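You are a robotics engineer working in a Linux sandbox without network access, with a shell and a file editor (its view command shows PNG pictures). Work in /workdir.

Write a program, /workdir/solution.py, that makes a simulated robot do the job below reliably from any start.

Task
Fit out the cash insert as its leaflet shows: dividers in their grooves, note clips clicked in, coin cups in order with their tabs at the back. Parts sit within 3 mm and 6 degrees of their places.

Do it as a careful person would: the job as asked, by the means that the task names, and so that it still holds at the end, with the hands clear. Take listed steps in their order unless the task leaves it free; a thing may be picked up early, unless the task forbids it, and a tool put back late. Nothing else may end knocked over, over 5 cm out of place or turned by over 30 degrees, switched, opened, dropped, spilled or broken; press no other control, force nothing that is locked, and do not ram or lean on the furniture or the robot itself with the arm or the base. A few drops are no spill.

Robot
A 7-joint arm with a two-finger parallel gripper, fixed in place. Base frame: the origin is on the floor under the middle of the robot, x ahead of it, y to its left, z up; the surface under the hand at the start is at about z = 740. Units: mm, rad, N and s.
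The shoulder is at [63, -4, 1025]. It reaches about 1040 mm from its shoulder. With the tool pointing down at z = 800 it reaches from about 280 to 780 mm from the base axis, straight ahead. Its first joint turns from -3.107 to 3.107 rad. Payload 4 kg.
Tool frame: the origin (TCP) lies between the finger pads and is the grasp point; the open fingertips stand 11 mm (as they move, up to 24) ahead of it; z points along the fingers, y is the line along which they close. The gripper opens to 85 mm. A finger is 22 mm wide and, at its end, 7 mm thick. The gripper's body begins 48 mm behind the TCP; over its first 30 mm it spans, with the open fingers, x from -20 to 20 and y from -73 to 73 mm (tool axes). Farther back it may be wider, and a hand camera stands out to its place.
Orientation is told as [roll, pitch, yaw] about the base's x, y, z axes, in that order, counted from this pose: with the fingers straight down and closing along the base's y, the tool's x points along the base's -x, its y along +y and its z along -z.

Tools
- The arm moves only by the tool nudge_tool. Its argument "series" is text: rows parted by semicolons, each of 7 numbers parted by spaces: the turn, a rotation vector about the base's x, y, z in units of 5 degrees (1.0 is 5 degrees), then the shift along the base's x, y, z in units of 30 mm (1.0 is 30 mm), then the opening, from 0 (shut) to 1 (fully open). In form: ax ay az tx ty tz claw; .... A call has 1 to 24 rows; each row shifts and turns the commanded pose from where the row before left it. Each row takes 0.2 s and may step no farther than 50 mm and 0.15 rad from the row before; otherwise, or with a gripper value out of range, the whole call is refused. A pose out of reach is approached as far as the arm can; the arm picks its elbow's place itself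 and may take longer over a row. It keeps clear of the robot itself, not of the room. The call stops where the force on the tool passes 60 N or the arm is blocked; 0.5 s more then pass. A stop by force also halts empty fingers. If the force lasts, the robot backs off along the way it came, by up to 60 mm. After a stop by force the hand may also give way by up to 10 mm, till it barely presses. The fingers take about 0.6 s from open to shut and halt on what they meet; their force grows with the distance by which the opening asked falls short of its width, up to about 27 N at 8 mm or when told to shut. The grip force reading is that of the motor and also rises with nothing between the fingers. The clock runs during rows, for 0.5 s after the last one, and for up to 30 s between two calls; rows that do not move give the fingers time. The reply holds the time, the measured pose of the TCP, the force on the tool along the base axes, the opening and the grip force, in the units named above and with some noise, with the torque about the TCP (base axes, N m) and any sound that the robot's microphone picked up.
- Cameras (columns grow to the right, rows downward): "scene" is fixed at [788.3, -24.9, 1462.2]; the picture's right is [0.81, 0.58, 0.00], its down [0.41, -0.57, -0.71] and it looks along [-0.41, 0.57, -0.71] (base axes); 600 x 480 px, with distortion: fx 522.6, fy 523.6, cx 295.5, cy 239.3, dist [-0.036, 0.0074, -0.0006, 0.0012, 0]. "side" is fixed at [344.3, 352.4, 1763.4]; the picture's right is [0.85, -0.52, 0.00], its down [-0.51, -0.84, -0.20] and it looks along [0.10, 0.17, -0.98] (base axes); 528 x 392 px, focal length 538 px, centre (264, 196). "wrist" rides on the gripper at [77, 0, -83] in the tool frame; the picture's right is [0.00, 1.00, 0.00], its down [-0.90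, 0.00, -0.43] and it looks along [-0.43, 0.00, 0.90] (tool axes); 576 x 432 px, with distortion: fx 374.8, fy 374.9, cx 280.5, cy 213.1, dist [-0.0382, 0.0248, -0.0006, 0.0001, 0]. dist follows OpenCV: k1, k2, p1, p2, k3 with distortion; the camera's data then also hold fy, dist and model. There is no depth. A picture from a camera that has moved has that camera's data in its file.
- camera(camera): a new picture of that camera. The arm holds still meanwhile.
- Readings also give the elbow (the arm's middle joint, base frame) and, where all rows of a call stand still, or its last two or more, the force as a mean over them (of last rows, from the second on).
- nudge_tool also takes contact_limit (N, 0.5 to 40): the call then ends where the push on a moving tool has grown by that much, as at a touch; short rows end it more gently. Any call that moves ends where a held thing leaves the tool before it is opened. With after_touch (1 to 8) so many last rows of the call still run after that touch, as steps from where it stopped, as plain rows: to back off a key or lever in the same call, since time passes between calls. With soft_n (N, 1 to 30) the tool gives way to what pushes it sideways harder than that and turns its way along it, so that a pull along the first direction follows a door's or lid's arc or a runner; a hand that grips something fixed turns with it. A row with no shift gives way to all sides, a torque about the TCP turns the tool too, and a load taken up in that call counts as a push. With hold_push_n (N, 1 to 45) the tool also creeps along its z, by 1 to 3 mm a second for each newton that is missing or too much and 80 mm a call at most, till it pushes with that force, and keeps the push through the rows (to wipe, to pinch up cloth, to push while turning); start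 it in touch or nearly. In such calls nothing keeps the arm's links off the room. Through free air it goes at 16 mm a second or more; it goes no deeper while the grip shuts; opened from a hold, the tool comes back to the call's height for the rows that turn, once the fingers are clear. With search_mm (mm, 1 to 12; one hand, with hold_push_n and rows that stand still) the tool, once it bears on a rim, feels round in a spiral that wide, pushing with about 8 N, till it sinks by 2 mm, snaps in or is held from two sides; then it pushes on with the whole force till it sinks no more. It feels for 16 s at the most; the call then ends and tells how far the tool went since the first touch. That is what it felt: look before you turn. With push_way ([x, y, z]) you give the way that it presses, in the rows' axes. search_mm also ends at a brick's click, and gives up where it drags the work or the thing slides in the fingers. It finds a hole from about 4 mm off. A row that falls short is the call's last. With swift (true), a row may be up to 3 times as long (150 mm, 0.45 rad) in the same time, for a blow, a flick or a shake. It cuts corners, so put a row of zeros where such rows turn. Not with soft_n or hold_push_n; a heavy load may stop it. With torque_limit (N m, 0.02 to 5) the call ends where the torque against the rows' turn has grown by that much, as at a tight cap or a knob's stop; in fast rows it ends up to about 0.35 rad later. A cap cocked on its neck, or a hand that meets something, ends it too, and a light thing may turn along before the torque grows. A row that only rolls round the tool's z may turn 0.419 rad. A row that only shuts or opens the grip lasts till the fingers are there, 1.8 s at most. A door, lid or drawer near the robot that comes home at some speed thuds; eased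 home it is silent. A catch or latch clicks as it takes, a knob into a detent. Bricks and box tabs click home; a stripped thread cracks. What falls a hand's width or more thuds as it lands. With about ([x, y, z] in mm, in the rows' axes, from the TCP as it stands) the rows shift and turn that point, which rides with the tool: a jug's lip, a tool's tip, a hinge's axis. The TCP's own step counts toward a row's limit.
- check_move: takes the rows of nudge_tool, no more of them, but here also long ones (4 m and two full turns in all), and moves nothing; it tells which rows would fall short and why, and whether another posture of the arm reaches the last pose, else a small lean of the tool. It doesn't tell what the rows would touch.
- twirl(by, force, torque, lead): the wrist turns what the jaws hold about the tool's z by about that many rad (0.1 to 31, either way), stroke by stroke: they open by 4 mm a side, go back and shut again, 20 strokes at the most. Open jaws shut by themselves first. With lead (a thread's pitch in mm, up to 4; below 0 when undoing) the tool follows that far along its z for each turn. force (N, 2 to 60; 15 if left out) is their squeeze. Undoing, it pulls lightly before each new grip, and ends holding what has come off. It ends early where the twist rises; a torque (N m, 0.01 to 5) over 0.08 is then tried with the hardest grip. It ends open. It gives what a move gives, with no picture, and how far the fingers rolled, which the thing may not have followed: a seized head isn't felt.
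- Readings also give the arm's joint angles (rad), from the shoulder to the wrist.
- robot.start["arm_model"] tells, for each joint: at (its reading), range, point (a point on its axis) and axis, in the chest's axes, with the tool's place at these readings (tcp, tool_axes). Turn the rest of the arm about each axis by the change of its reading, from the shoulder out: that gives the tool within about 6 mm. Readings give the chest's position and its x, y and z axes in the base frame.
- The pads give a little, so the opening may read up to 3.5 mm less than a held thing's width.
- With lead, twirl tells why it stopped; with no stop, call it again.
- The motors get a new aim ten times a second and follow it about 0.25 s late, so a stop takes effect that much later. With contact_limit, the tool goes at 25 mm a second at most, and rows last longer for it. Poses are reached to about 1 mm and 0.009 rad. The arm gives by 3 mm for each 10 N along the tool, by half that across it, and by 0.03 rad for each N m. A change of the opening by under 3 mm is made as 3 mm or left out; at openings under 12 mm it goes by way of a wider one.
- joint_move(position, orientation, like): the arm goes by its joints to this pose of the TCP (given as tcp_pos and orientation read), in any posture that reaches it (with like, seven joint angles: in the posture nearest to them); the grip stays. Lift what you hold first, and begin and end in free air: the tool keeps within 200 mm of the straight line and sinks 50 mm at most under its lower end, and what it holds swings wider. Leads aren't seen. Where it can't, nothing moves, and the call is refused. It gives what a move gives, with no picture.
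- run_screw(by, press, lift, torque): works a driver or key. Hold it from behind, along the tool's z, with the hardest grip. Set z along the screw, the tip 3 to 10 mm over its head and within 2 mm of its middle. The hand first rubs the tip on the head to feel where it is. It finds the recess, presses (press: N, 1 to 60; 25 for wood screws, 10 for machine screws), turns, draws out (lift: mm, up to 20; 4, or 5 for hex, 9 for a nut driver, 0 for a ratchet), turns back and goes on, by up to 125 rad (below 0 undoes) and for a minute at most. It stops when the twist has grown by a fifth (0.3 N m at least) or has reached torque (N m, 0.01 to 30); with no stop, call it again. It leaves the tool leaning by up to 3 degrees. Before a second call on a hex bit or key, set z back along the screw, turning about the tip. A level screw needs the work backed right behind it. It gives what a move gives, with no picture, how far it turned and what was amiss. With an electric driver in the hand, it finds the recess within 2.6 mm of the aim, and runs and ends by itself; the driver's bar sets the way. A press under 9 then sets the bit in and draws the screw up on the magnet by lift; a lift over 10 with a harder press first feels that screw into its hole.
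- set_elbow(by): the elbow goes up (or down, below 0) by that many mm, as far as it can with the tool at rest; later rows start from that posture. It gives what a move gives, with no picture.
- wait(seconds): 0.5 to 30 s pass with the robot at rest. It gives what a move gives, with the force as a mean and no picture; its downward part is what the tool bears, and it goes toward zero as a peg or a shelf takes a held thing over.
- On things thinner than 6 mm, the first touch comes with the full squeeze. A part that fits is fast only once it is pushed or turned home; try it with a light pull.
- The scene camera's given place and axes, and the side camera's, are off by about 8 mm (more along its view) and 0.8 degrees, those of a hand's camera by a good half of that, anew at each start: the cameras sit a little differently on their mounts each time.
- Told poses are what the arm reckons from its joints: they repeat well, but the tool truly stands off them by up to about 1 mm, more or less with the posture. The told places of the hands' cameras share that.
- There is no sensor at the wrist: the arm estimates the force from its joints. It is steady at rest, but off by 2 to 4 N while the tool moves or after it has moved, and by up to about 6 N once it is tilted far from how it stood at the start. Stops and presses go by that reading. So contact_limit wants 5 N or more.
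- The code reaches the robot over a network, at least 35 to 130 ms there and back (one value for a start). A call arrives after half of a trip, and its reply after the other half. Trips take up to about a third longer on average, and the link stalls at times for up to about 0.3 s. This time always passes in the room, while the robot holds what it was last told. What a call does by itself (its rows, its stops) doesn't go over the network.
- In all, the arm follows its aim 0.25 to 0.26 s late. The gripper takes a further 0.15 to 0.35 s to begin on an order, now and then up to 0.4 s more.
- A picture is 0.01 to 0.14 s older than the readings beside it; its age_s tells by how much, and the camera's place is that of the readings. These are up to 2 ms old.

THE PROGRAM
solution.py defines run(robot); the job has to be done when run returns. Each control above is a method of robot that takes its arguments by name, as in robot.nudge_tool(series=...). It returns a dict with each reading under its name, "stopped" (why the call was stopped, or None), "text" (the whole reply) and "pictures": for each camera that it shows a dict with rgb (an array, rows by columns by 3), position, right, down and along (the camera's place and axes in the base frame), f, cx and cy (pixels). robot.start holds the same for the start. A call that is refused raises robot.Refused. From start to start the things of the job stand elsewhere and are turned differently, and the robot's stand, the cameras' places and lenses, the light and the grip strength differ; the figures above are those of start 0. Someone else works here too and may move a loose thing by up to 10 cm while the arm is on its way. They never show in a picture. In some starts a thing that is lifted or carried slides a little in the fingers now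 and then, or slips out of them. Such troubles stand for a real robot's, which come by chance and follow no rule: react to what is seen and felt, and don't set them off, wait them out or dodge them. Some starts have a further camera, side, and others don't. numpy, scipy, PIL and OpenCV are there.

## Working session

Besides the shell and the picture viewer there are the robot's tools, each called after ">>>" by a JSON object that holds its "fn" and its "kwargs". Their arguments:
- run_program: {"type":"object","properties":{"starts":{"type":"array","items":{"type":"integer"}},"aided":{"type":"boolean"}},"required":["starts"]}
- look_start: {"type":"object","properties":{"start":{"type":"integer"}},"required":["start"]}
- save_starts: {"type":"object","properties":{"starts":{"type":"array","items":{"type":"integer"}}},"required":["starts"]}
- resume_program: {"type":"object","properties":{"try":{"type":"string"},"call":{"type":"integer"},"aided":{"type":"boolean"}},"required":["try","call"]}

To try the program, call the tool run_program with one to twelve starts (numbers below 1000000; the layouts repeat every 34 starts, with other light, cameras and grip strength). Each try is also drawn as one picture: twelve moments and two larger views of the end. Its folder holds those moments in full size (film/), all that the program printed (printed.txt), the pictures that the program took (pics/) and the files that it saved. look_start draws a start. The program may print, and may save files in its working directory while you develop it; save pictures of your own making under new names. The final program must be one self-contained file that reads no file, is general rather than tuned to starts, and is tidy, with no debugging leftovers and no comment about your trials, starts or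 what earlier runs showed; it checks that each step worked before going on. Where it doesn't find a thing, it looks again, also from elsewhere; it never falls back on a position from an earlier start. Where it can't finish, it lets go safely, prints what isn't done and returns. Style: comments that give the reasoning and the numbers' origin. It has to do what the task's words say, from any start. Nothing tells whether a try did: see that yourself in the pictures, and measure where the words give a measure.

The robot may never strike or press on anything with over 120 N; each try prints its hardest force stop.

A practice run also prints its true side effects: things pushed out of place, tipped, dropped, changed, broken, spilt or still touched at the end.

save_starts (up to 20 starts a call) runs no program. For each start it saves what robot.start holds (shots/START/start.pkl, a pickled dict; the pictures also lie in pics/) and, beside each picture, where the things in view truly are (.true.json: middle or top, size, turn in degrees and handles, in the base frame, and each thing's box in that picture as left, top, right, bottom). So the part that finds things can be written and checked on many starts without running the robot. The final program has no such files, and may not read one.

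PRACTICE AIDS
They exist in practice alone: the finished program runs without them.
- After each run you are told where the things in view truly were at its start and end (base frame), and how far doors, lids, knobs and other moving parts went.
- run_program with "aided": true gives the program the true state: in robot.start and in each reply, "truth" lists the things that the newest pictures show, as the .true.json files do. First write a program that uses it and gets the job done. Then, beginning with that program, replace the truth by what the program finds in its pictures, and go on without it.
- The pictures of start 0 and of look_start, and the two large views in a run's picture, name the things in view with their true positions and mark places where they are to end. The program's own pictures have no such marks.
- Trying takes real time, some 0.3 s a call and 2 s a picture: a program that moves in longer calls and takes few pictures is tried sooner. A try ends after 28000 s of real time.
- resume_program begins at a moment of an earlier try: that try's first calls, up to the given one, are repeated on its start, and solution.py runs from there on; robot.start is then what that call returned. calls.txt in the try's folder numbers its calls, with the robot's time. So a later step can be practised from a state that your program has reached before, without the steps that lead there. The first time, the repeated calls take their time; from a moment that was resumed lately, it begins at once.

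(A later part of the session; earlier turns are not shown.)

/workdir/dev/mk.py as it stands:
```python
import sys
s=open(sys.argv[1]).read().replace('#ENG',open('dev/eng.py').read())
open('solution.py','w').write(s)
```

View /workdir/tmp/a.png

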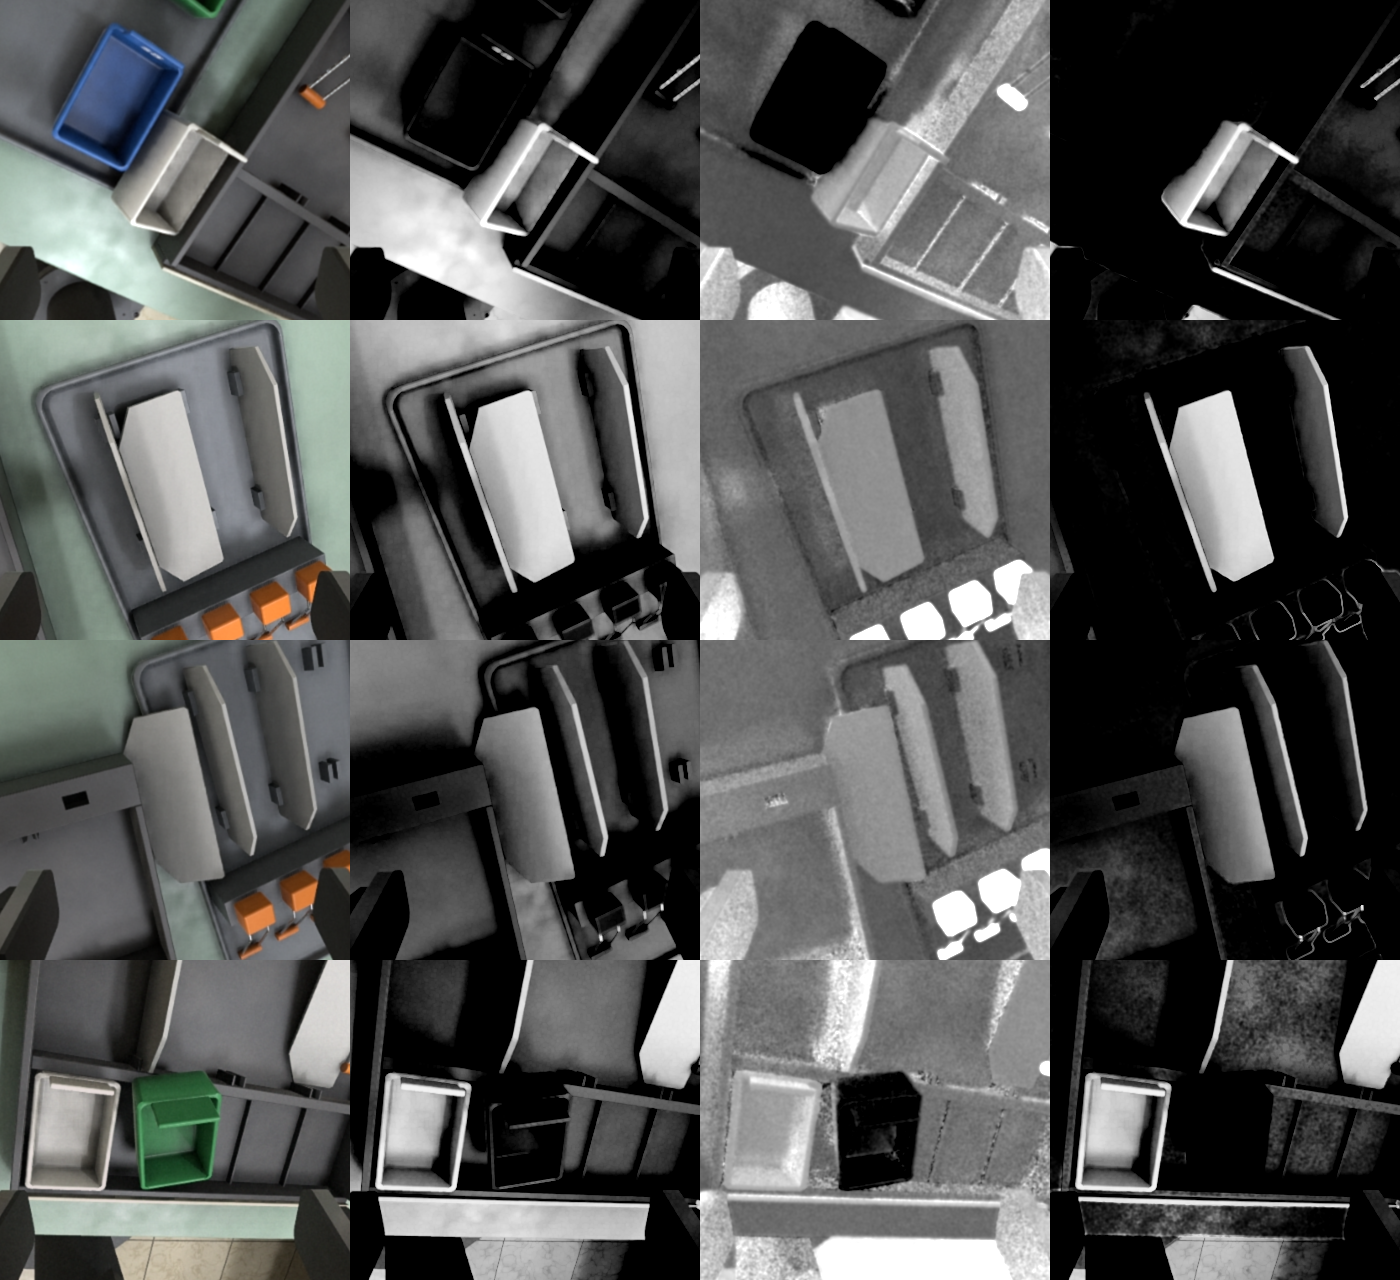

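```bash
cd /workdir && ls && ls src tmp runs | head -150 && wc -l src/*.py && cat mk.py
```

```text
dev
mk.py
pics
runs
shots
solution.py
src
start0
tmp
runs:
002_start1
004_start0
005_start0
006_start0
007_start0
008_start0
009_start0
009_start1
009_start2
009_start3
009_start4
009_start5
010_start0
010_start1
010_start10
010_start2
010_start3
010_start5
010_start6
010_start7
010_start8
010_start9
011_start11
011_start16
011_start2
011_start20
011_start22
011_start26
011_start28
011_start32
011_start4
011_start6
012_start0
012_start6
013_start1
013_start10
013_start16
013_start2
013_start22
013_start28
014_start0
014_start1
014_start10
014_start12
014_start5
014_start6
014_start7
014_start9
015_start1
015_start16
015_start22
015_start3
015_start4
015_start8

src:
a_geo.py
b_models.py
c_vision.py
d_arm.py
e_find.txt
e_job.py
e_job0.py
e_job1.py
z_dev.py

tmp:
a.png
b.png
c2.py
c3.py
col.py
crop.py
ev.py
f1.py
g0.py
g1.py
g1_014.pkl
g2.py
h1.py
h2.py
ins.pkl
ins2.pkl
l8.py
lib.py
lib0.py
mont.py
p1.py
prep.py
s1.py
s2.py
s3.py
slides.py
slips.py
sum.py
surv.pkl
t1.py
t2.py
tc.py
ti.py
ts.py
v1.py
  143 src/a_geo.py
   78 src/b_models.py
  278 src/c_vision.py
  120 src/d_arm.py
  468 src/e_job.py
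   76 src/e_job0.py
  402 src/e_job1.py
   74 src/z_dev.py
 1639 total
import sys
parts=['a_geo','b_models','c_vision','d_arm']+[sys.argv[1]]
final='final' in sys.argv
s=''.join(open(f'src/{p}.py').read() for p in parts)
if final: s=''.join(l for l in s.splitlines(True) if not l.rstrip().endswith('#D'))
else: s+=open('src/z_dev.py').read()
for a in sys.argv[2:]:
    if '=' in a: s+='\n'+a+'\n'
open('solution.py','w').write(s)
compile(s,'solution.py','exec')
```

```bash
cd /workdir && cat src/a_geo.py src/b_models.py
```

```text
"""Fits out the cash insert as its leaflet shows: dividers, note clips, coin cups.

Every thing is known by a small model of convex solids. A coarse search over colour maps
proposes poses, and fitting the model's edges to the wrist pictures makes them exact.
Lengths are mm, angles rad, forces N. A pose is a 4 x 4 matrix. A thing's own frame has
x to the right, y to the back and z up, as it sits in the insert.
"""
import cv2
import numpy as np
from numpy.linalg import inv
from scipy.spatial.transform import Rotation


# ---------------------------------------------------------------- poses

def turn(vector):
    return Rotation.from_rotvec(vector).as_matrix()


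def turn_vector(R):
    return Rotation.from_matrix(R).as_rotvec()


def pose(R=np.eye(3), t=(0, 0, 0)):
    T = np.eye(4)
    T[:3, :3], T[:3, 3] = R, t
    return T


def apply(T, points):
    return np.asarray(points, float) @ T[:3, :3].T + T[:3, 3]


def nudge(v):
    """The pose of a shift v[:3] and a turn v[3:]."""
    return pose(turn(v[3:]), v[:3])


def shifted(T, by):
    return pose(T[:3, :3], T[:3, 3] + by)


def raised(T, by):
    return shifted(T, (0, 0, by))


def apart(A, B):
    """Distance and angle between two poses."""
    return (np.linalg.norm(A[:3, 3] - B[:3, 3]),
            np.linalg.norm(turn_vector(A[:3, :3].T @ B[:3, :3])))


def yaw_of(T):
    return np.arctan2(T[1, 0], T[0, 0])


def level(T, height):
    return pose(turn([0, 0, yaw_of(T)]), (*T[:2, 3], height))


def wrap(angle):
    return (angle + np.pi) % (2 * np.pi) - np.pi


# ---------------------------------------------------------------- models

class Solid:
    """A convex solid between two rings of corners."""

    def __init__(self, lower, upper, colour, edges=True):
        lower, upper = np.array(lower, float), np.array(upper, float)
        self.corners = np.vstack([lower, upper])
        self.colour = colour
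        sides = list(zip(lower, np.roll(lower, -1, 0), upper))
        self.planes = []
        for a, b, c in [lower[:3], upper[:3]] + sides:
            normal = np.cross(b - a, c - a)
            normal *= np.sign(normal @ (a - self.corners.mean(0))) / np.linalg.norm(normal)
            self.planes.append([*normal, normal @ a])
        rings = [e for ring in (lower, upper) for e in zip(ring, np.roll(ring, -1, 0))]
        self.edges = rings + list(zip(lower, upper)) if edges else []


def box(x, y, z, colour, edges=True):
    ring = [(x[0], y[0]), (x[1], y[0]), (x[1], y[1]), (x[0], y[1])]
    return Solid([(*p, z[0]) for p in ring], [(*p, z[1]) for p in ring], colour, edges)


def prism(half_width, outline, colour, edges=True):
    """An outline in y and z, drawn out along x."""
    return Solid([(-half_width, *p) for p in outline], [(half_width, *p) for p in outline],
                 colour, edges)


def rounded(y, z, cut):
    """A rectangle with its corners cut."""
    return [(y[0] + cut, z[0]), (y[1] - cut, z[0]), (y[1], z[0] + cut), (y[1], z[1] - cut),
            (y[1] - cut, z[1]), (y[0] + cut, z[1]), (y[0], z[1] - cut), (y[0], z[0] + cut)]


class Shape:
    """Solids, with points spread along their edges.

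    Light comes from above, so walls are darker than tops by the share that shade tells.
    """

    def __init__(self, solids, spacing=3.0, shade=0.5):
        self.shade = shade
        most = max(len(s.planes) for s in solids)
        self.planes = np.array([s.planes + s.planes[:1] * (most - len(s.planes))
                                for s in solids], np.float32)
        self.colours = np.array([s.colour for s in solids], float)
        self.corners = np.vstack([s.corners for s in solids])
        self.low, self.high = self.corners.min(0), self.corners.max(0)
        self.middle = (self.low + self.high) / 2
        points, ways = [], []
        for a, b in (e for s in solids for e in s.edges):
            length = np.linalg.norm(b - a)
            count = max(int(5 / spacing), int(length / spacing)) if length > 2.5 else 0
            points += [a + (b - a) * (k + 0.5) / count for k in range(count)]
            ways += [(b - a) / length] * count
        self.points, self.ways = np.array(points), np.array(ways)

    def distance(self, points):
        """About how far points lie outside the shape; below 0 inside."""
        planes = self.planes.transpose(1, 0, 2)
        beyond = planes[..., :3] @ np.asarray(points, np.float32).T - planes[..., 3:]
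        return beyond.max(0).min(0)

    def cast(self, origin, rays):
        """Which rays pass near the shape; their depth, normal and colour where they hit."""
        normals = self.planes[..., :3]
        with np.errstate(divide='ignore', invalid='ignore'):
            a, b = (self.low - origin) / rays, (self.high - origin) / rays
            near = np.flatnonzero(np.minimum(a, b).max(1) <= np.maximum(a, b).min(1))
            slope = normals.transpose(1, 0, 2) @ rays[near].astype(np.float32).T
            depth = (self.planes[..., 3] - normals @ origin.astype(np.float32)).T[..., None] / slope
        entries = np.where(slope < 0, depth, -np.inf)
        enter, leave = entries.max(0), np.where(slope >= 0, depth, np.inf).min(0)
        enter[(enter > leave) | (enter <= 0)] = np.inf
        solid, ray = enter.argmin(0), np.arange(len(near))
        face = entries[:, solid, ray].argmax(0)
        return near, enter[solid, ray], normals[solid, face], self.colours[solid]


# Colours are RGB of faces that look up, in a picture balanced so that the insert is DARK.
DARK, CREAM, BENCH, TRAY = (88, 87, 87), (205, 200, 180), (135, 155, 138), (122, 124, 128)
STEEL, ORANGE, HIDDEN = (205, 205, 200), (220, 125, 60), (np.nan,) * 3
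# The leaflet's order of the cups, from left to right.
CUP_COLOURS = {'white': (205, 202, 190), 'yellow': (190, 150, 25), 'green': (50, 125, 60),
               'blue': (50, 95, 165), 'red': (165, 45, 45)}

# The sizes below are those of the things themselves, measured in close wrist pictures.
GROOVES = [66.5 * k for k in (-1, 0, 1)]
SOCKETS = [66.55 * k for k in (-1.5, -0.5, 0.5, 1.5)]
BAYS = [53.2 * k for k in (-2, -1, 0, 1, 2)]
FLOOR, RAIL = 6.0, 40.0     # the insert's floor and its back rail, above the bench
TRAY_FLOOR = 4.0


def insert_shape():
    """The insert; its origin is on the bench under its middle."""
    solids = [box((-138, 138), (-123.4, 126.5), (0, FLOOR), DARK),
              box((-138, 138), (-126, -123.4), (0, 34), CREAM),
              box((-138, 138), (-123.4, -118.7), (0, 30), DARK),
              box((-133.2, 133.2), (-44.1, -36.8), (0, 32), DARK),
              box((-138, 138), (99.6, 109), (0, RAIL), DARK),
              box((-138, 138), (117.4, 126.5), (0, RAIL), DARK)]
    xs = [-138] + [x + side for x in SOCKETS for side in (-7.2, 7.2)] + [138]
    solids += [box(x, (109, 117.4), (0, RAIL), DARK) for x in zip(xs[::2], xs[1::2])]
    solids += [box((x - 7.2, x + 7.2), (109, 117.4), (0, 28), (44, 43, 43), False)
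               for x in SOCKETS]
    solids += [box((x + 25.8, x + 27.4), (-118.7, -44.1), (0, 12.8), DARK) for x in BAYS[:-1]]
    for side in (-1, 1):
        solids.append(box((side * 133.15, side * 137.85), (-123.4, 99.6), (0, RAIL), DARK))
        solids += [box((x + side * 3.7, x + side * 5.25), y, (0, 32.3), DARK)
                   for x in GROOVES for y in ((-36.8, -30.3), (93.1, 99.6))]
    return Shape(solids)


def cup_shape(colour):
    """A cup with slightly flaring walls and its tab; the origin is under its middle."""
    solids = [box((-22, 22), (-33, 33), (0, 2), tuple(0.8 * c for c in colour), False),
              box((-16.6, 16.6), (32.6, 35.2), (29, 50), colour)]
    rings = ((22.7, 34.4, 0), (24.75, 36, 30))
    for s in (-1, 1):
        solids.append(Solid(*[[(s * x, 2 - y, z), (s * x, y - 2, z), (s * (x - 2.6), y - 2, z),
                               (s * (x - 2.6), 2 - y, z)] for x, y, z in rings], colour))
        solids.append(Solid(*[[(2 - x, s * y, z), (x - 2, s * y, z), (x - 2, s * (y - 2.6), z),
                               (2 - x, s * (y - 2.6), z)] for x, y, z in rings], colour))
    return Shape(solids, 2.0)


INSERT = insert_shape()
INSERT_BODY = Shape([box((-138, 138), (-126, 126), (0, RAIL), DARK)])
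# A divider's origin is the middle of its lower edge.
DIVIDER = Shape([prism(1.41, [(67.5, 0), (67.5, 36), (45.3, 50), (-45.3, 50), (-67.5, 36),
                              (-67.5, 0)], STEEL)], 1.6)
# A clip's origin is the middle of its head's underside, where the peg begins.
# Only the outlines of its head and roller are used: the wires glint, and the edges are round.
CLIP = Shape([prism(11.4, rounded((-9.8, 9.8), (0, 17.5), 1), ORANGE),
              prism(10.5, rounded((-81.8, -74.8), (-29, -22), 2), ORANGE)], 1.5, shade=0)
CUP_BODY = Shape([box((-24, 24), (-35, 35), (0, 30), DARK), box((-17, 17), (32, 35), (30, 50), DARK)])


def fingertip(width):
    """How far the fingertips stand ahead of the TCP: 24 mm shut, 11 mm open."""
    share = width / 85
    return 24.3 - 13.3 * (0.75 * share ** 2 + 0.25 * share ** 6)


def finger_shape(width):
    """The fingers in the tool frame, a little too large: what they cover is not used."""
    def ring(side, x, thick, z):
        inner = side * (width / 2 - 0.7)
        return [(-x, inner, z), (x, inner, z), (x, inner + side * thick, z),
                (-x, inner + side * thick, z)]
    tip = fingertip(width)
    return Shape([Solid(ring(side, *a), ring(side, *b), HIDDEN) for side in (-1, 1)
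                  for a, b in (((12.5, 11, tip + 1.5), (12.5, 21, tip - 37)),
                               ((16, 31, tip - 35), (22, 61, tip - 80)))], 50)
```

```bash
cd /workdir && cat src/c_vision.py src/d_arm.py
```

```text
# ---------------------------------------------------------------- seeing

class View:
    """A picture with its camera. mount corrects the told camera pose, gain the colours."""

    def __init__(self, picture, mount=np.eye(4), gain=1.0, fingers=()):
        self.image = cv2.GaussianBlur(picture['rgb'].astype(np.float32), (0, 0), 0.6)
        self.image *= np.float32(gain)
        u, _, vt = np.linalg.svd(np.array([picture['right'], picture['down'], picture['along']]).T)
        self.camera = pose(u @ vt, picture['position']) @ mount
        self.focal = np.array([picture['f'], picture.get('fy', picture['f'])])
        self.centre = np.array([picture['cx'], picture['cy']])
        self.dist = np.array(picture.get('dist', np.zeros(5)), float)
        self.fingers = list(fingers)

    def pixel(self, points):
        """Pixels of points given in the camera's frame."""
        z = np.maximum(points[..., 2], 1.0)
        x, y = points[..., 0] / z, points[..., 1] / z
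        k1, k2, p1, p2, k3 = self.dist
        r = np.minimum(x * x + y * y, 2.0)
        g = 1 + r * (k1 + r * (k2 + r * k3))
        return np.stack([x * g + 2 * p1 * x * y + p2 * (r + 2 * x * x),
                         y * g + p1 * (r + 2 * y * y) + 2 * p2 * x * y], -1) * self.focal + self.centre

    def project(self, points):
        return self.pixel(apply(inv(self.camera), points))

    def render(self, rays, scene, ground):
        """Depth and colour along rays."""
        depth = np.full(len(rays), np.inf)
        colour = np.tile(np.array(ground, float), (len(rays), 1))
        for shape, T in scene + self.fingers:
            M = inv(T) @ self.camera
            ray, hit, normal, paint = shape.cast(M[:3, 3], rays @ M[:3, :3].T)
            first = hit < depth[ray]
            depth[ray[first]] = hit[first]
            steep = 1 - np.clip(normal[first] @ T[2, :3], 0, 1)
            colour[ray[first]] = paint[first] * (1 - shape.shade * steep)[:, None]
        return depth, colour

    def rays(self, spacing):
        """A grid of rays over the picture; the lens's distortion is left out."""
        rows, columns = np.mgrid[spacing / 2:self.image.shape[0]:spacing,
                                 spacing / 2:self.image.shape[1]:spacing]
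        aside = (np.dstack([columns, rows]) - self.centre) / self.focal + 1e-6
        return np.dstack([aside, np.ones(rows.shape)])

    def depths(self, rays, scene):
        return self.render(rays.reshape(-1, 3), scene, BENCH)[0].reshape(rays.shape[:-1])

    def without_fingers(self, picture):
        """A map of this view's size with NaN where the fingers are in the way."""
        covered = np.isfinite(self.depths(self.rays(4), [])).astype(np.float32)
        return np.where(cv2.resize(covered, picture.shape[::-1]) > 0, np.nan, picture).astype(np.float32)

    def surface(self, shape, T):
        """Points spread over what shows of a shape, and up to 3 pixels beyond its outline."""
        rays = self.rays(1.5)
        fingers, depth = self.depths(rays, []), self.depths(rays, [(shape, T)])
        depth = cv2.erode(np.where(depth < fingers, depth, 1e6), np.ones((5, 5)))
        shows = depth < np.minimum(fingers, 1e6)
        return apply(self.camera, rays[shows] * depth[shows, None])

    def lines(self):
        """Each pixel's edge as a complex number, of size up to 1 and at twice the edge's angle.

        So it doesn't matter which side is the brighter one.
        """
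        image = np.log(self.image + 30)
        slope = cv2.Sobel(image, -1, 1, 0) + 1j * cv2.Sobel(image, -1, 0, 1)
        return (slope ** 2).sum(2) / ((np.abs(slope) ** 2).sum(2) + 0.15)

    def edges(self, shape, T, others, ground):
        """The shape's edge points that should show a clean step of colour.

        Gives the points, their pixels, the pixel direction across each edge and the step.
        """
        M = inv(self.camera) @ T
        Q = apply(M, shape.points)
        uv = self.pixel(Q)
        along = self.pixel(Q + 0.5 * shape.ways @ M[:3, :3].T) - uv
        length = np.linalg.norm(along, axis=1)
        limit = np.array(self.image.shape[1::-1]) - 5
        i = np.flatnonzero((Q[:, 2] > 30) & (uv > 4).all(1) & (uv < limit).all(1)
                           & (length * Q[:, 2] / self.focal[0] > 0.15))
        across = np.c_[-along[i, 1], along[i, 0]] / length[i, None]
        aside = np.c_[across / self.focal, np.zeros(len(i))]
        # Four rays astride the edge: the outer ones show whether another edge is too near.
        rays = np.vstack([Q[i] / Q[i, 2:] + gap * aside for gap in (-1.5, -0.05, 0.05, 1.5)])
        depth, colour = self.render(rays, [(shape, T)] + others, ground)
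        depth, colour = depth.reshape(4, -1), colour.reshape(4, -1, 3)
        before, size, after = np.linalg.norm(np.diff(colour, axis=0), axis=2)
        clean = ((np.abs(depth[1:3].min(0) - Q[i, 2]) < 0.7)
                 & (size > 0.11 * np.linalg.norm(colour[1] + colour[2], axis=1))
                 & (before < 0.3 * size) & (after < 0.3 * size))
        step = (colour[2] - colour[1])[clean] / size[clean, None]
        return apply(T, shape.points[i[clean]]), uv[i[clean]], across[clean], step

    def measure(self, shape, T, others, ground, reach):
        """Looks reach pixels to either side of each edge point for steps of its colour.

        Gives the points, how their pixels move with them, and for every half pixel across
        the edge how firmly a step lies there (0 to 1) and where exactly.
        """
        points, uv, across, step = self.edges(shape, T, others, ground)
        s = np.arange(-reach - 1.5, reach + 1.6, 0.5)
        if not len(points):
            return points, points, *np.zeros((2, 0, len(s) - 6))
        profile = 0
        for aside in (-1.2, 0, 1.2):
            at = (uv + aside * across[:, ::-1] * (1, -1))[:, None] + s[:, None] * across[:, None]
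            profile += cv2.remap(self.image, at.astype(np.float32), None, cv2.INTER_CUBIC,
                                 borderMode=cv2.BORDER_REPLICATE) / 3
        slope = np.einsum('nsc,nc->ns', profile[:, 2:] - profile[:, :-2], step)
        a, b, c = slope[:, 1:-3], slope[:, 2:-2], slope[:, 3:-1]
        # Grain makes steps of some 2 % of the brightness; one of 4 % counts half.
        contrast = np.maximum(b, 0) / (np.linalg.norm(profile[:, 3:-3], axis=2) + 40)
        firm = ((b >= a) & (b > c)) * contrast ** 2 / (contrast ** 2 + 0.04 ** 2)
        where = s[3:-3] + np.clip(0.25 * (a - c) / np.minimum(a - 2 * b + c, -1e-6), -0.25, 0.25)
        pull = np.stack([((self.project(points + 0.01 * e) - uv) * across).sum(1) / 0.01
                         for e in np.eye(3)], 1)
        return points, pull, firm, where


def sample(lines, pixels):
    at = pixels.reshape(-1, *pixels.shape[-2:]).astype(np.float32)
    both = cv2.remap(np.dstack([lines.real, lines.imag]), at, None, cv2.INTER_LINEAR)
    return (both @ [1, 1j]).reshape(pixels.shape[:-1])


def jacobian(points, pull, frame):
    """Pixel offsets for each of the six small motions of a frame."""
    pull = pull @ frame[:3, :3]
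    return np.c_[pull, np.cross(apply(inv(frame), points), pull)]


TRIALS = np.random.default_rng(0).normal(size=(3000, 6)) * np.linspace(0, 1, 3000)[:, None] ** 0.3


def pair(J, firm, where, reach, stiffness, change=0.0):
    """Picks the step in the picture that belongs to each edge point; gives offsets and weights.

    Walls have edges side by side, so the nearest step is often the wrong one. Instead, many
    small motions of the whole shape are tried, and the one that meets the most steps decides.
    """
    blur = max(0.8, reach / 7)
    row, expected = np.arange(len(J)), np.zeros(len(J))
    if reach > 2 and len(J):
        s = np.arange(firm.shape[1]) / 2
        support = np.minimum(firm @ np.exp(-0.5 * ((s - s[:, None]) / blur) ** 2), 1)
        likely = inv(J.T @ J / len(J) / (reach / 3) ** 2 + np.diag(stiffness))
        motions = TRIALS @ np.linalg.cholesky(likely).T
        columns = np.clip(np.rint(2 * (motions @ J.T + reach)), 0, len(s) - 1).astype(int)
        votes = support[row, columns].sum(1) - 0.5 * (change + motions) ** 2 @ stiffness
        expected = J @ motions[votes.argmax()]
    weight = firm / (1 + ((where - expected[:, None]) / (1.5 * blur)) ** 2) ** 2
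    best = weight.argmax(1)
    return where[row, best], weight[row, best]


def fit(views, shape, start, spread, others=(), ground=TRAY, reaches=(8, 4, 2, 2), frame=None):
    """Fits a shape's edges to the views; gives its pose and the share of edges that agree.

    spread is how far the pose may be off in each of the six motions of frame.
    """
    frame = start if frame is None else frame
    stiffness = 1 / np.array(spread, float) ** 2
    change, T, weight = np.zeros(6), start, []
    for reach in reaches:
        found = zip(*[view.measure(shape, T, list(others), ground, reach) for view in views])
        points, pull, firm, where = map(np.concatenate, found)
        J = jacobian(points, pull, frame @ nudge(change))
        offset, weight = pair(J, firm, where, reach, stiffness, change)
        change += np.linalg.solve(J.T @ (J * weight[:, None]) + np.diag(stiffness),
                                  J.T @ (weight * offset) - stiffness * change)
        T = frame @ nudge(change) @ inv(frame) @ start
    return T, np.sum(weight) / (len(weight) + 8)


def best_fit(views, shape, starts, *args, **kwargs):
    return max((fit(views, shape, start, *args, **kwargs) for start in starts),
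               key=lambda found: found[1])


def calibrate(views, start):
    """Finds the wrist camera's true mount and the insert's pose together.

    The mount is off by some 5 mm and 0.01 rad; each arm pose by about 0.2 mm more.
    """
    told = [view.camera for view in views]
    stiffness = 1 / np.r_[[5] * 3, [0.01] * 3, 30, 30, 0.5, 1e-4, 1e-4, 1,
                          ([0.2] * 3 + [5e-4] * 3) * len(views)] ** 2
    x = np.zeros(len(stiffness))
    loose = 1 / np.array([8, 8, 8, 0.01, 0.01, 0.02]) ** 2
    for reach in (20, 12, 6, 4, 2, 2):
        H, g, T = np.diag(stiffness), -stiffness * x, start @ nudge(x[6:12])
        for k, view in enumerate(views):
            own = slice(12 + 6 * k, 18 + 6 * k)
            view.camera = told[k] @ nudge(x[:6]) @ nudge(x[own])
            points, pull, firm, where = view.measure(INSERT, T, [], BENCH, reach)
            J = np.zeros((len(points), len(x)))
            J[:, :6] = J[:, own] = -jacobian(points, pull, view.camera)
            J[:, 6:12] = jacobian(points, pull, T)
            offset, weight = pair(J[:, 6:12], firm, where, reach, loose)
            H += J.T @ (J * weight[:, None])
            g += J.T @ (weight * offset)
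        x += np.linalg.solve(H, g)
    return nudge(x[:6]), start @ nudge(x[6:12])


def search(views, paint, body, rests, centre, radius, cell, count, yaws=72):
    """Coarse poses of a thing that lies within radius of centre, each with a score up to 1.

    paint(view) tells from 0 to 1 how much each pixel looks like the thing. Laid onto level
    planes, the least of all views is high only where the thing can be. Its cross-sections
    are slid over these planes at each yaw: inside should be high, a ring round it low.
    rests lists the ways in which it may lie, each with the heights of the planes.
    """
    def grid(half):
        line = np.arange(-half, half + 1) * float(cell)
        return np.stack(np.meshgrid(line, line, [0.0]), -1)[:, :, 0]

    ground = grid(int(radius / cell)) + centre
    patch = grid(int(np.linalg.norm(body.corners, axis=1).max() / cell) + 6)
    maps = [view.without_fingers(paint(view)) for view in views]
    best, which, poses = np.full(ground.shape[:2], -np.inf), np.zeros(ground.shape[:2], int), []
    for rest, heights in rests:
        planes = [np.nan_to_num(np.fmin.reduce(
            [cv2.remap(picture, view.project(ground + (0, 0, z)).astype(np.float32), None,
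                       cv2.INTER_LINEAR, borderValue=np.nan) for view, picture in zip(views, maps)]),
            nan=0.2) for z in heights]
        for yaw in np.arange(yaws) * 2 * np.pi / yaws:
            T = pose(turn([0, 0, yaw])) @ rest
            outside = [body.distance(apply(inv(T), patch.reshape(-1, 3) + (0, 0, z))) > cell / 2
                       for z in heights]
            away = np.array([cv2.distanceTransform(o.reshape(patch.shape[:2]).astype(np.uint8),
                                                   cv2.DIST_L2, 3) for o in outside])
            inside, ring = away == 0, (away > 1.5) & (away < 5)
            kernels = (inside / inside.sum() - ring / ring.sum()).astype(np.float32)
            score = sum(cv2.filter2D(plane, -1, kernel, borderType=cv2.BORDER_REPLICATE)
                        for plane, kernel in zip(planes, kernels))
            which[score > best] = len(poses)
            best = np.maximum(best, score)
            poses.append(T)
    found = []
    while len(found) < count and best.max() > 0.06:
        i = np.unravel_index(best.argmax(), best.shape)
        T = shifted(poses[which[i]], ground[i])
        found.append((T, best[i]))
        # Peaks near this one, or along its length, belong to the same thing.
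        offset = (ground - ground[i]) @ T[:3, :3]
        best[(np.abs(offset) < np.maximum(10 * cell, (body.high - body.low) / 3)).all(2)] = -np.inf
    return found


def darkness(view):
    """The insert is about half as bright as most of what lies round it."""
    grey = np.log(view.image.mean(2) + 8)
    return np.clip((np.median(grey) - grey) / 0.7, 0, 1)


def paleness(view):
    """Steel and white are bright even in their weakest colour; thin rims are widened a little."""
    least = cv2.dilate(view.image.min(2), np.ones((2, 2)))
    return np.clip(np.log(least / 70 + 1e-3) / 1.2, 0, 1)


def hue_of(degrees, saturation):
    """A map of one hue. Ratios of the colours are used, as they don't change with the light."""
    def paint(view):
        r, g, b = np.log(view.image + 10).transpose(2, 0, 1)
        tint = (r - g) / 2 ** 0.5 + 1j * (r + g - 2 * b) / 6 ** 0.5
        off = np.angle(tint * np.exp(-1j * np.radians(degrees))) / np.radians(14)
        return np.clip(3 * np.abs(tint) / saturation - 1, 0, 1) * np.exp(-off ** 4)
    return paint


# ---------------------------------------------------------------- the arm

# Fingers down, closing along x, with the wrist camera on the side of +y.
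DOWN = np.array([[0, 1.0, 0], [1, 0, 0], [0, 0, -1]])
CAMERA_AT, CAMERA_LOOKS = np.array([77, 0, -83.0]), np.array([-0.43, 0, 0.903])
STRAIGHT_DOWN = 0.44    # the lean of the hand at which its camera looks straight down
# From the arm's model: the wrist's centre lies 309.5 mm behind the TCP, and the links
# before it span 735 mm; 712 keeps the elbow a little bent.
WRIST, SPAN = (0, 0, -309.5), 712


def hand(yaw, lean):
    """The hand with its camera on the back side of a thing at yaw, leaning its tips that way."""
    return turn([0, 0, yaw]) @ turn([lean, 0, 0]) @ DOWN


class Arm:
    def __init__(self, robot):
        self.robot, self.now = robot, robot.start
        self.shoulder = np.add(robot.start['arm_model']['point'][1], robot.start['chest position'])
        self.opening = 85.0
        self.mount, self.gain = np.eye(4), 1.0
        self.heard = ''

    @property
    def tool(self):
        R = Rotation.from_euler('xyz', self.now['orientation']).as_matrix()
        return pose(R @ np.diag([-1.0, 1, -1]), self.now['tcp_pos'])

    @property
    def width(self):
        return self.now['grip_width']

    def reaches(self, T):
        return np.linalg.norm(apply(T, WRIST) - self.shoulder) < SPAN

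    def outward(self, point):
        """The yaw at which a thing at this point has its back away from the robot."""
        x, y = point[:2] - self.shoulder[:2]
        return np.arctan2(-x, y)

    def spin(self, T):
        """How far the camera's side of the hand is turned from outward."""
        return wrap(np.arctan2(T[1, 1], T[0, 1]) - self.outward(T[:3, 3]))

    def move(self, *goals, step=45, opening=None, rest=1, **options):
        """Goes in straight lines through the goals, then rests so many rows.

        Gives the reason for a stop, or None.
        """
        if opening is not None:
            self.opening = opening
        rows, at = [], self.tool
        for goal in goals:
            shift, spin = goal[:3, 3] - at[:3, 3], turn_vector(goal[:3, :3] @ at[:3, :3].T)
            count = int(max(np.linalg.norm(shift) / step, np.linalg.norm(spin) / 0.14)) + 1
            rows += [np.r_[spin / np.radians(5), shift / 30] / count] * count
            at = goal
        rows += [np.zeros(6)] * rest
        for first in range(0, len(rows), 24):
            series = '; '.join(' '.join(f'{v:.4f}' for v in (*row, self.opening / 85))
                               for row in rows[first:first + 24])
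            self.now = self.robot.nudge_tool(series=series, **options)
            self.heard += str(self.now.get('heard', ''))
            if self.now['stopped']:
                break
        return self.now['stopped']

    def rise(self, by, **options):
        return self.move(raised(self.tool, by), **options)

    def unwind(self, goal):
        """Goes to goal by the joints, into the posture with the elbow up and the wrist unwound."""
        like = [self.outward(goal[:3, 3]) + np.pi / 2, 0.4, 0, 1.3, 0, 1.1, 0]
        angles = Rotation.from_matrix(goal[:3, :3] @ np.diag([-1.0, 1, -1])).as_euler('xyz')
        try:
            self.now = self.robot.joint_move(position=goal[:3, 3].tolist(),
                                             orientation=angles.tolist(), like=like)
        except self.robot.Refused:
            log('joint_move refused')  #D
            self.move(goal)

    def travel(self, goal, height, **options):
        """Goes to goal with the TCP at least at this height on the way; tells if it arrived."""
        here = self.tool
        start, end = (raised(T, max(0, height - T[2, 3])) for T in (here, goal))
        # The last joint ends where the camera faces the robot, so the hand never turns through
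        # there: half way it has the mean of its two turns, counted from outward.
        spins = self.spin(start), self.spin(end)
        middle = (start[:3, 3] + end[:3, 3]) / 2
        way = [start] if start[2, 3] > here[2, 3] + 3 else []
        if abs(spins[0] - spins[1]) > 2:
            way.append(pose(hand(self.outward(middle) + np.mean(spins), 0.2), middle))
        way += [end, goal] if end[2, 3] > goal[2, 3] else [goal]
        if self.move(*way, **options):
            return False
        if not self.at(goal):
            log('fell short', apart(self.tool, goal), self.now['text'][:300])  #D
            self.unwind(end)
            self.move(goal)
        return self.at(goal)

    def at(self, goal):
        distance, angle = apart(self.tool, goal)
        return distance < 5 and angle < 0.05

    def viewpoint(self, point, distance, spin=0.0, lean=STRAIGHT_DOWN, roll=0.0):
        """A pose in reach from which the camera sees point; spin is counted from outward."""
        for further in np.arange(0, 0.8, 0.05):
            R = turn([0, 0, self.outward(point)]) @ turn([0, roll, 0]) @ turn([further, 0, 0]) @ hand(spin, lean)
            T = pose(R, point - R @ (CAMERA_AT + distance * CAMERA_LOOKS))
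            if self.reaches(T):
                break
        return T

    def look(self):
        picture = self.robot.camera(camera='wrist')['pictures']['wrist']
        return View(picture, self.mount, self.gain, [(finger_shape(self.width), self.tool)])
```

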